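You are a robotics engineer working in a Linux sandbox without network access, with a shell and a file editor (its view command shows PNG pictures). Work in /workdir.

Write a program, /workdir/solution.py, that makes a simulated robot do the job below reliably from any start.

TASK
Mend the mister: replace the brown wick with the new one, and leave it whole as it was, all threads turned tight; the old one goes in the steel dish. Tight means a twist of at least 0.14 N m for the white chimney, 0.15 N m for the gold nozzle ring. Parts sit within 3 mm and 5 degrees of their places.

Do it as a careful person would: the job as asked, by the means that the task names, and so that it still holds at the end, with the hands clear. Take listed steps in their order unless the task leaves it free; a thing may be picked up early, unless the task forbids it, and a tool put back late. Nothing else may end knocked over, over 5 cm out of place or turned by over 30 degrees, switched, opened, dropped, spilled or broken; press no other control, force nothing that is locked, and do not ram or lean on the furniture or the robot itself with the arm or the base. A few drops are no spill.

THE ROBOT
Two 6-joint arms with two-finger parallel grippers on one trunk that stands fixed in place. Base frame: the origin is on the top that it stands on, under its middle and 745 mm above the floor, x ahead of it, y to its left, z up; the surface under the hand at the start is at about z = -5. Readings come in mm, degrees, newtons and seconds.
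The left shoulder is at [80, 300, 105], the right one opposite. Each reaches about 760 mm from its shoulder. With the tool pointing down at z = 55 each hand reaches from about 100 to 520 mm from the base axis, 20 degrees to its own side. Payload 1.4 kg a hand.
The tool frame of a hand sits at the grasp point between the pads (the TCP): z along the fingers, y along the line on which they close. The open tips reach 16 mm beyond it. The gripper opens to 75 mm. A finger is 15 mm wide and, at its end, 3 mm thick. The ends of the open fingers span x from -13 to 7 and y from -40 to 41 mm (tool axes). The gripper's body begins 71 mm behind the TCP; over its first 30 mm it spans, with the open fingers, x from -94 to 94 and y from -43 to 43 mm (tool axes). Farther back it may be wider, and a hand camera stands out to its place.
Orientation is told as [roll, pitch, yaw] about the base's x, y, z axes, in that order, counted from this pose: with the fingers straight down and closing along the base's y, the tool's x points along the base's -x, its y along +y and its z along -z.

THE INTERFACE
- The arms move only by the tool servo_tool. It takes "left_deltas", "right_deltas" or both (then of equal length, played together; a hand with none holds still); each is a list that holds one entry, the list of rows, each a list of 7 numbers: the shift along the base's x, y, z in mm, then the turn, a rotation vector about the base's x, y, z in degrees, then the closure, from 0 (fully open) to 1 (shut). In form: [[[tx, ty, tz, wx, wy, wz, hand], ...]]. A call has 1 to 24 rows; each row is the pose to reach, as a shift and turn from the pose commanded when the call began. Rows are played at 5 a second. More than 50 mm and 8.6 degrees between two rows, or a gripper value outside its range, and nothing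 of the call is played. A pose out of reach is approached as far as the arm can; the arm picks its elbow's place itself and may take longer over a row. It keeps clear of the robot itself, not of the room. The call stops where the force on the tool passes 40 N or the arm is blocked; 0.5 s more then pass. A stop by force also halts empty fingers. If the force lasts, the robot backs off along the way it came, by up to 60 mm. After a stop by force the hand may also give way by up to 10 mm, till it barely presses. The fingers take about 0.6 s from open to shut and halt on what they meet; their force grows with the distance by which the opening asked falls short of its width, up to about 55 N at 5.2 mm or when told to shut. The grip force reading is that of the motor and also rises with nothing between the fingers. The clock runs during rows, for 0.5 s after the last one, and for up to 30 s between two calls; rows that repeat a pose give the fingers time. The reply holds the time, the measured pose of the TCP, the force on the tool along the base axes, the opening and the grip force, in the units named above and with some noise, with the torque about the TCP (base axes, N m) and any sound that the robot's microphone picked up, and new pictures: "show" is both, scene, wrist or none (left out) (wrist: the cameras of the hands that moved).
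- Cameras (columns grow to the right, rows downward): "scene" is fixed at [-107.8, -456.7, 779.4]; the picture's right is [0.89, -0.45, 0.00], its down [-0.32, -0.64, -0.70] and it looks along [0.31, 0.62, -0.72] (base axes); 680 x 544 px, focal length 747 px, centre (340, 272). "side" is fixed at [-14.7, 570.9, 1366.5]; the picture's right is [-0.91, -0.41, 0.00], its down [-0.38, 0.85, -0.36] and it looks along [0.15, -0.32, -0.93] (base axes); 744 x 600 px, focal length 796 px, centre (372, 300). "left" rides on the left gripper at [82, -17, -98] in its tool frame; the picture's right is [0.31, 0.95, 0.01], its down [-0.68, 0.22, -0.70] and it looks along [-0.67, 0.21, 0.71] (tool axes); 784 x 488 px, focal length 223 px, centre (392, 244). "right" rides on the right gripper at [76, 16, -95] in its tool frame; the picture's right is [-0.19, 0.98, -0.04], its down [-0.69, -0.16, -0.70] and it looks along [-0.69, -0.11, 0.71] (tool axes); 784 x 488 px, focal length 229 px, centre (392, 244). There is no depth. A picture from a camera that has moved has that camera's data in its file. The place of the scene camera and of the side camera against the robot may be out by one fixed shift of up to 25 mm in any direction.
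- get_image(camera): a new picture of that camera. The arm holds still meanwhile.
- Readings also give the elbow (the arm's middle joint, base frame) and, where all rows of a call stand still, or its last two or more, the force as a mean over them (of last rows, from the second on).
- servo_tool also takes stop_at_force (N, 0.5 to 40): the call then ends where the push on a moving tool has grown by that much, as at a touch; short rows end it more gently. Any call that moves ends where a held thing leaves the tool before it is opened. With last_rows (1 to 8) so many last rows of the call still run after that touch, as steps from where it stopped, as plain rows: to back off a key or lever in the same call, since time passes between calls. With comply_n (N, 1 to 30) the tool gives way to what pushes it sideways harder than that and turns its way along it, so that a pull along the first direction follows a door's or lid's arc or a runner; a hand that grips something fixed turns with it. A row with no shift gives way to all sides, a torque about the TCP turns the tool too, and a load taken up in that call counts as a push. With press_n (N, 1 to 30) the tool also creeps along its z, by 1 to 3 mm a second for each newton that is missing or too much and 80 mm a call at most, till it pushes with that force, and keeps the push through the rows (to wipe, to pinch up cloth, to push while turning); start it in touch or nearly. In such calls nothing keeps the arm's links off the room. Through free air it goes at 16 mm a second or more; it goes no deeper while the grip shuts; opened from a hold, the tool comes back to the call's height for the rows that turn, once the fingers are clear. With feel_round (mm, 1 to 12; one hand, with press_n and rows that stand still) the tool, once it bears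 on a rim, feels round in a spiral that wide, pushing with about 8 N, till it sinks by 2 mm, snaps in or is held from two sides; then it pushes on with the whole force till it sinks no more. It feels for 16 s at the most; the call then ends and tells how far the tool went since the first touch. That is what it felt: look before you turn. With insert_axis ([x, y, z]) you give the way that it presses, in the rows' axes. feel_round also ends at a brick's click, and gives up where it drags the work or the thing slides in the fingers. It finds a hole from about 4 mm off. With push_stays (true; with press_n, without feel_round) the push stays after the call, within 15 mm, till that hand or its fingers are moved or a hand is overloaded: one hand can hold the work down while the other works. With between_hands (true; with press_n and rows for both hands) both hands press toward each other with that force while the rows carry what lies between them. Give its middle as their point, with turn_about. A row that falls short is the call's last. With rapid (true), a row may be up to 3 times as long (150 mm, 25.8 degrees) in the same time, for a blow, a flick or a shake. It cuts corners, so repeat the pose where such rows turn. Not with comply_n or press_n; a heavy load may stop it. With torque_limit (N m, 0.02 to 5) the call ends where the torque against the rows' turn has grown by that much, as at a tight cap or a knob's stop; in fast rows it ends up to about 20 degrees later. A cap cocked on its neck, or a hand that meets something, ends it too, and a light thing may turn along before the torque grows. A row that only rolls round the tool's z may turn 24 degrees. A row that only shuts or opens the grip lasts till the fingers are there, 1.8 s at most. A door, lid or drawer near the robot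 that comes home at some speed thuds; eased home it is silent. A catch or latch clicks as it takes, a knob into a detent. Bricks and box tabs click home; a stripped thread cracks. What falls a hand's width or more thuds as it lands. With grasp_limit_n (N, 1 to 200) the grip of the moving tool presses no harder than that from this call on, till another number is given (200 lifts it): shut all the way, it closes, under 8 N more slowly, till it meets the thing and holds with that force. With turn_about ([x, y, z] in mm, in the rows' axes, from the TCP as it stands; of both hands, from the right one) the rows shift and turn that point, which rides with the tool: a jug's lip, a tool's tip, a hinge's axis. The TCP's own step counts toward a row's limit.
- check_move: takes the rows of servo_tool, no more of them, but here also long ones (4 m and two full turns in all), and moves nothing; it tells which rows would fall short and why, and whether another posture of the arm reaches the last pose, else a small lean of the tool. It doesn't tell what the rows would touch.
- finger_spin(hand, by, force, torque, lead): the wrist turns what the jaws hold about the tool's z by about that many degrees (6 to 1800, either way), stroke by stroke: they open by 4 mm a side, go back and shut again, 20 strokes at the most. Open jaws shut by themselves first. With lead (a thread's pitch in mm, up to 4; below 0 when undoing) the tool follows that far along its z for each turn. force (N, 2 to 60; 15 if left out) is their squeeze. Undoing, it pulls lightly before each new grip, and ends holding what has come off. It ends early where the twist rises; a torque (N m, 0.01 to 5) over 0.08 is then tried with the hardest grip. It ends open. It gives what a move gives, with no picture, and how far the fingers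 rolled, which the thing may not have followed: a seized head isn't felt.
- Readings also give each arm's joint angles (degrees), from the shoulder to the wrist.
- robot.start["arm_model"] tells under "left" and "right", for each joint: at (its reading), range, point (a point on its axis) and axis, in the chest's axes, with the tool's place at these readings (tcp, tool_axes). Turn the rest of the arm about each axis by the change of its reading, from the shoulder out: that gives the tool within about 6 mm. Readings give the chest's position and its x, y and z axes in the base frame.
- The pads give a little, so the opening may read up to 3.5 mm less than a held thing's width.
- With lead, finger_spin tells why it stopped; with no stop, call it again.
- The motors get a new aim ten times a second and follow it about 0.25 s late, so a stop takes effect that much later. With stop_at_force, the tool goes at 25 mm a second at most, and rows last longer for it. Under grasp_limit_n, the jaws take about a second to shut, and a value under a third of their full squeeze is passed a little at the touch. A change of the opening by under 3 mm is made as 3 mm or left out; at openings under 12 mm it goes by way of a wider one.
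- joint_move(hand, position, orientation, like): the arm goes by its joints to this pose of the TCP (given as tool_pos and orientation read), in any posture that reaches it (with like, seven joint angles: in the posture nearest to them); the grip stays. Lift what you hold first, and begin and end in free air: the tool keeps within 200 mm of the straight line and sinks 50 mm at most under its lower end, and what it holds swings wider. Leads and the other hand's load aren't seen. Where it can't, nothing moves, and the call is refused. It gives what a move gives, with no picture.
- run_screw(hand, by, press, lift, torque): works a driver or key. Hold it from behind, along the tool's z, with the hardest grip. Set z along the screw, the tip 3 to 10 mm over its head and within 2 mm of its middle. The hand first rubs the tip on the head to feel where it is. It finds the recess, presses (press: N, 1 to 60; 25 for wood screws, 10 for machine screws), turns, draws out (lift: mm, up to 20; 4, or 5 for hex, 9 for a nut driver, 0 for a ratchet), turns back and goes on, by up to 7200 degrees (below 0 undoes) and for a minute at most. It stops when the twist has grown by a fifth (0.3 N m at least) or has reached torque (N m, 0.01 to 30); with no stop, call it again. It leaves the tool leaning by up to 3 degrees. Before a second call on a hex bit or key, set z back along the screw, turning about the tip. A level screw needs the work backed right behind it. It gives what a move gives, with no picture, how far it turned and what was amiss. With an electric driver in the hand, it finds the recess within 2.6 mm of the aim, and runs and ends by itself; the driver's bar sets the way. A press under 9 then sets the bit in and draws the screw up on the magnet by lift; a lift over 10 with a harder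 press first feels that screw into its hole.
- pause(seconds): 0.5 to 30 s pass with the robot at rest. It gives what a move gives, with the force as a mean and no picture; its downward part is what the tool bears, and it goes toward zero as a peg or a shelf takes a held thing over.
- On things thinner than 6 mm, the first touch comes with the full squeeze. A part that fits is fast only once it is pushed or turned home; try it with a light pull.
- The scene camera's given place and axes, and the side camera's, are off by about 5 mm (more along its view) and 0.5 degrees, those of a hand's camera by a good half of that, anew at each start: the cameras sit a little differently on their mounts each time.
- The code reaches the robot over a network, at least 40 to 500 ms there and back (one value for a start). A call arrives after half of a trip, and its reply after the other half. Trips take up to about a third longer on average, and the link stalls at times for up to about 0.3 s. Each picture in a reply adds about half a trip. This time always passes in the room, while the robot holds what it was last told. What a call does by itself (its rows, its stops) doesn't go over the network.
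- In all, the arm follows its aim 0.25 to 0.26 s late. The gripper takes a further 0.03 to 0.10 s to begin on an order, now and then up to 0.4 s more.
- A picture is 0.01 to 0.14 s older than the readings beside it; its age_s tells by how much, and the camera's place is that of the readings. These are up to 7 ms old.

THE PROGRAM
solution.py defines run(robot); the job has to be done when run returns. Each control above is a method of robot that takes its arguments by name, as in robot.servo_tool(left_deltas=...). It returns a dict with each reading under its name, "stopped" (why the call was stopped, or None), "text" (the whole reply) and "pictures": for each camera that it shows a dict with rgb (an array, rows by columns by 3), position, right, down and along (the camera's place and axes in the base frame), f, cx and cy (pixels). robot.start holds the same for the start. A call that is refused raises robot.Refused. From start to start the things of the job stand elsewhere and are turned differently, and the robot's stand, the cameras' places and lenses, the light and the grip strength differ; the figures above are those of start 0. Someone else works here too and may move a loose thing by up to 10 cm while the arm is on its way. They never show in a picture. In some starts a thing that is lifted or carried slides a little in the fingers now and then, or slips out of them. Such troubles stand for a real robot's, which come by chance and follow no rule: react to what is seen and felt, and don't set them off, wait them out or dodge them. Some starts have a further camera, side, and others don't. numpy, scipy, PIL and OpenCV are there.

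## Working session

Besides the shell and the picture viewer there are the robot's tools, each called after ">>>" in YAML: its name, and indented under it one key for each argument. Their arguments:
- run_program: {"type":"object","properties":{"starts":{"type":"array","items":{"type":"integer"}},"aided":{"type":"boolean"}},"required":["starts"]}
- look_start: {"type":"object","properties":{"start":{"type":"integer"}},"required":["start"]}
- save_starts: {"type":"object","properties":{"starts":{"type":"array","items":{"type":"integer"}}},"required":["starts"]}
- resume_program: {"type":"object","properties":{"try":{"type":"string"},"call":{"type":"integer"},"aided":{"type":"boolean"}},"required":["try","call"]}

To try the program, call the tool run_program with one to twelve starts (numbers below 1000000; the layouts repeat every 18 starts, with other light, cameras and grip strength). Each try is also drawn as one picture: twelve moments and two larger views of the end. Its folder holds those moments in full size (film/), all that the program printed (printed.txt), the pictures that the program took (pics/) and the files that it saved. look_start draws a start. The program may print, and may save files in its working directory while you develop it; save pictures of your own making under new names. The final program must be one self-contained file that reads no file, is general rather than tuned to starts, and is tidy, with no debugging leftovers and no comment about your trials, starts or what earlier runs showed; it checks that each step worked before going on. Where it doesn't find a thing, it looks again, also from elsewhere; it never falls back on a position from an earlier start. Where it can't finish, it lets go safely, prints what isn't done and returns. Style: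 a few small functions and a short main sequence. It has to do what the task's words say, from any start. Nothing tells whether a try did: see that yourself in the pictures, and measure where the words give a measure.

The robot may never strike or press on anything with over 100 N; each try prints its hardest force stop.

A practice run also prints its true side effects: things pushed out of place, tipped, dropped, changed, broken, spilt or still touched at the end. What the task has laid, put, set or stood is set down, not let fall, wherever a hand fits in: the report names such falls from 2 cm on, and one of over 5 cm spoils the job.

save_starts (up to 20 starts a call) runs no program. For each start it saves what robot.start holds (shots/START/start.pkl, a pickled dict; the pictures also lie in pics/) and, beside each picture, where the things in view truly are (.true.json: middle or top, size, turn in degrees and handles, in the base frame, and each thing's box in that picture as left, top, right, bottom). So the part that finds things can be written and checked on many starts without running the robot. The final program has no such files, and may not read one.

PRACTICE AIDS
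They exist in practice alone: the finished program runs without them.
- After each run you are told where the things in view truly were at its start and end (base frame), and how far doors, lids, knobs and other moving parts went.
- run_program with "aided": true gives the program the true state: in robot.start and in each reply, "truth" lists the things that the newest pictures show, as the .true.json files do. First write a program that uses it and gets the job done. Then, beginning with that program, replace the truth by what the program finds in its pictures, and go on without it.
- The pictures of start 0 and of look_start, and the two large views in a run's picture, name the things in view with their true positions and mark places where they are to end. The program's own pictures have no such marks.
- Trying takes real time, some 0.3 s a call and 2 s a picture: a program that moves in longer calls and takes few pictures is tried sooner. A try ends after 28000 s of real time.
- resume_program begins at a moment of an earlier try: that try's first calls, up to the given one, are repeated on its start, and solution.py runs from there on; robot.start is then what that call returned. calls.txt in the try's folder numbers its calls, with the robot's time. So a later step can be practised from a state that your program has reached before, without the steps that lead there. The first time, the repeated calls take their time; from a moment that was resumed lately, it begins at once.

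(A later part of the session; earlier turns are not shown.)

View /workdir/m1.png

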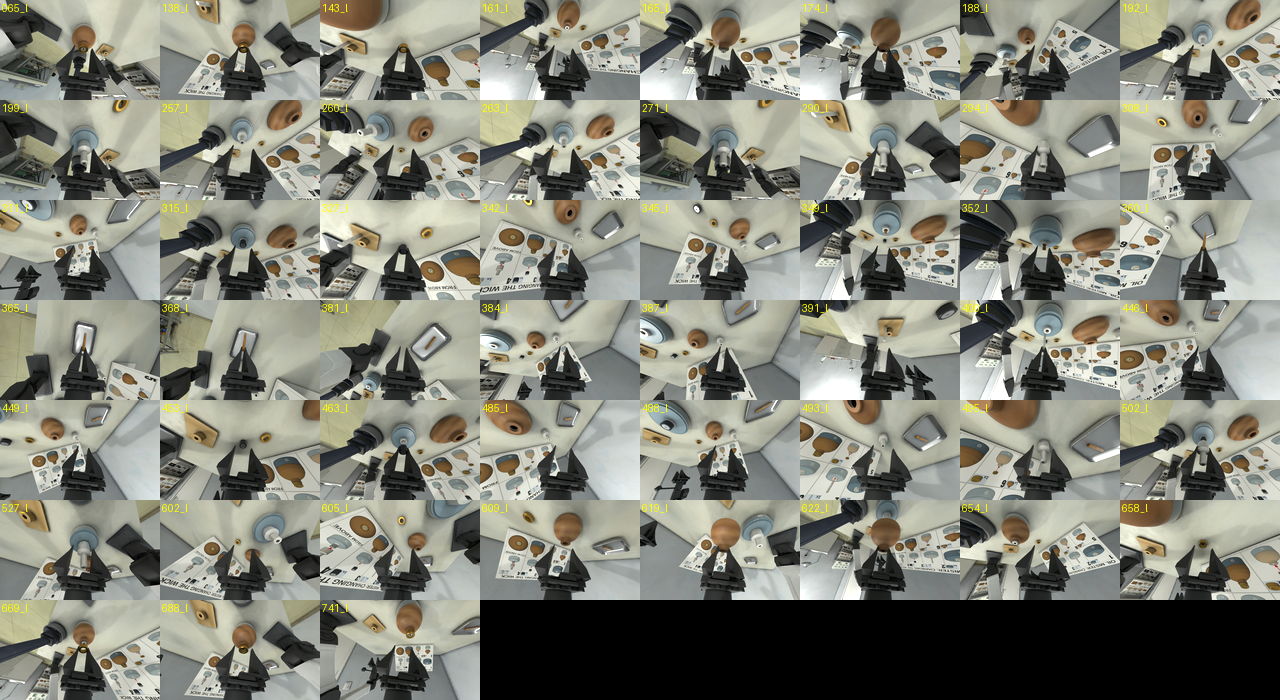

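View /workdir/m2.png

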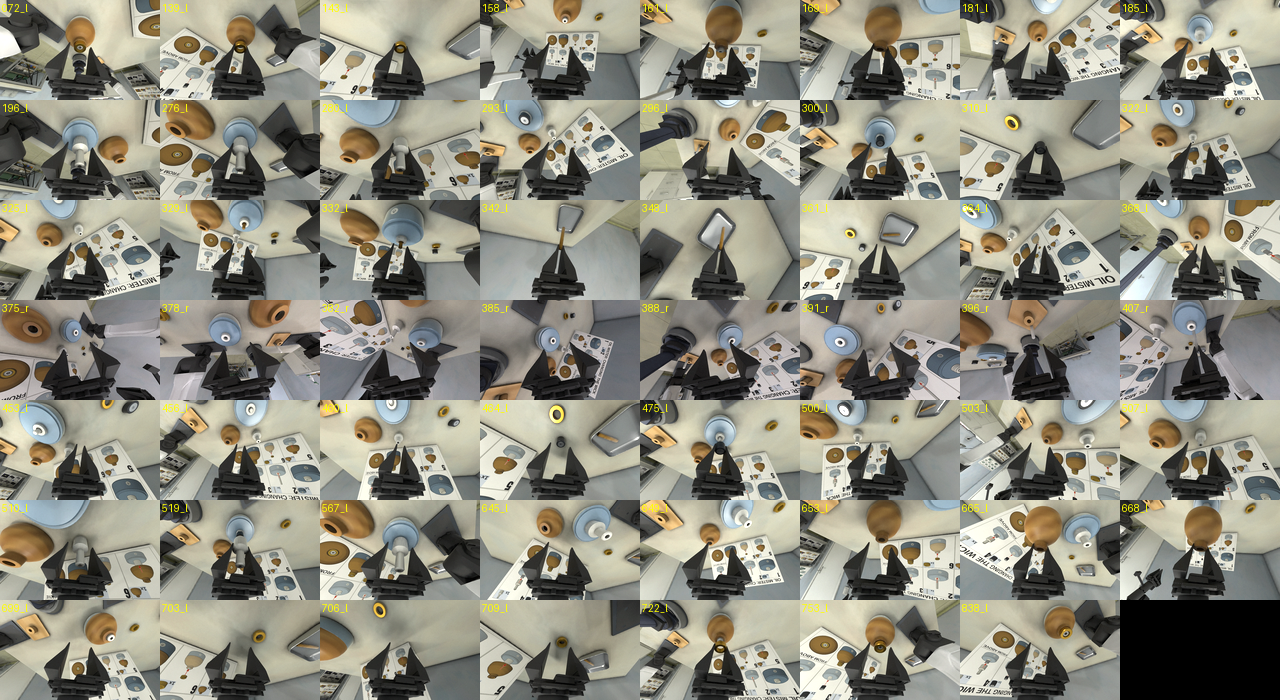

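View /workdir/m3.png

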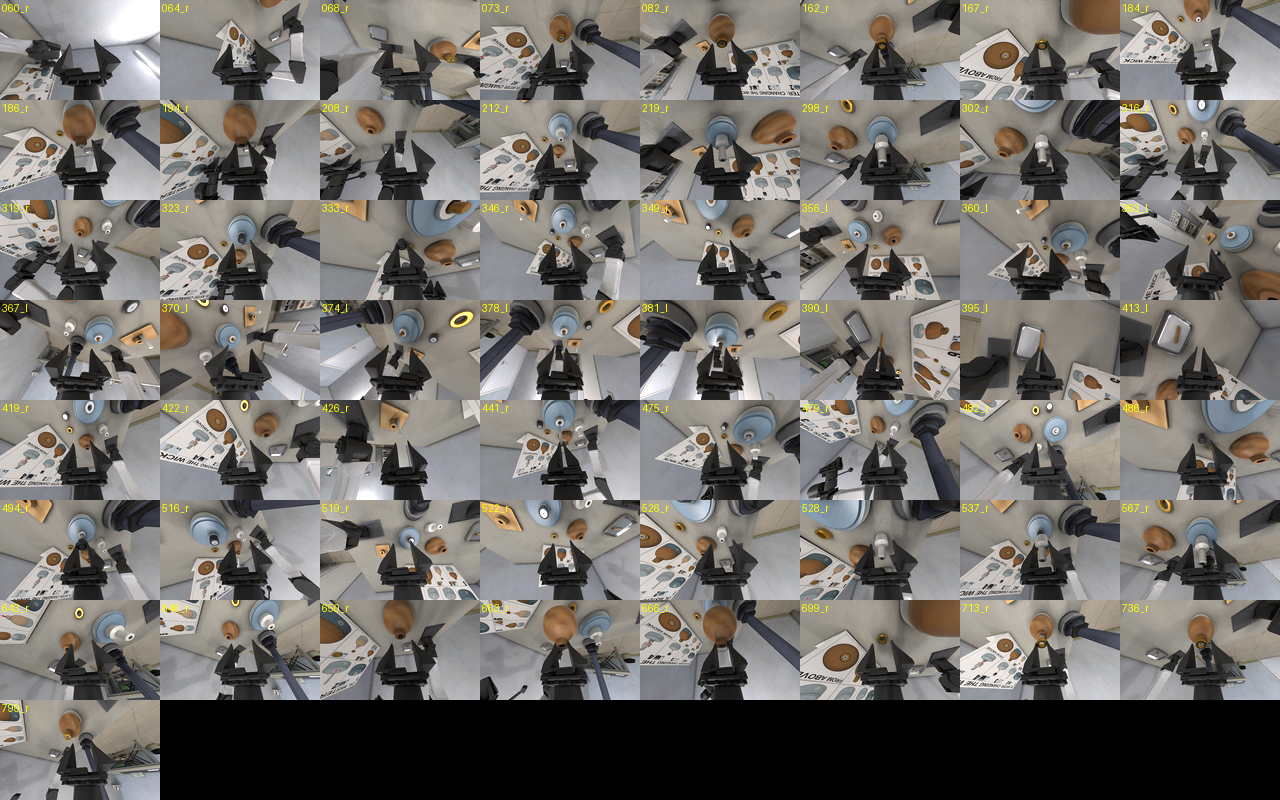

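View /workdir/m4.png

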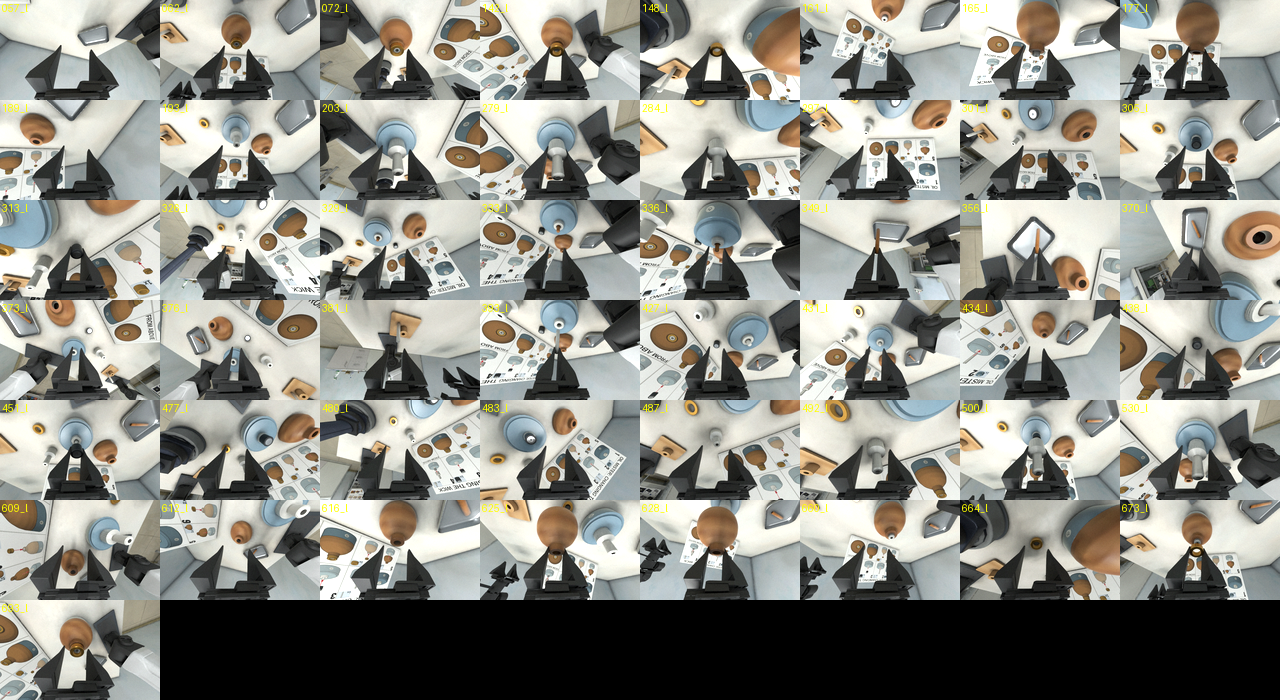

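View /workdir/m5.png

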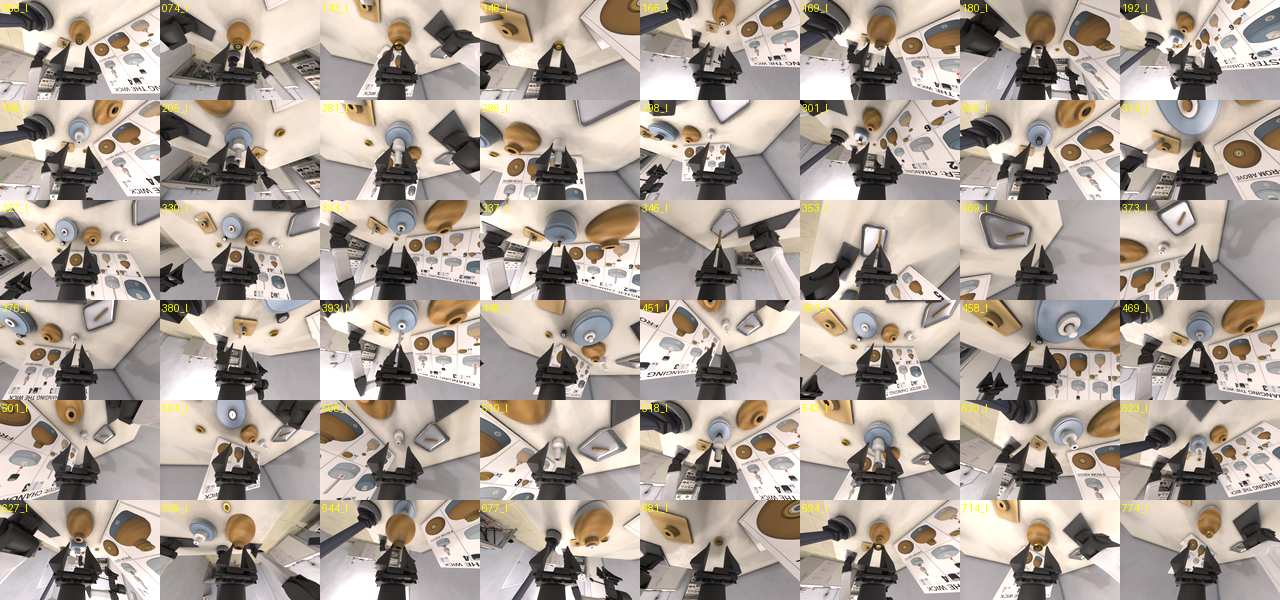

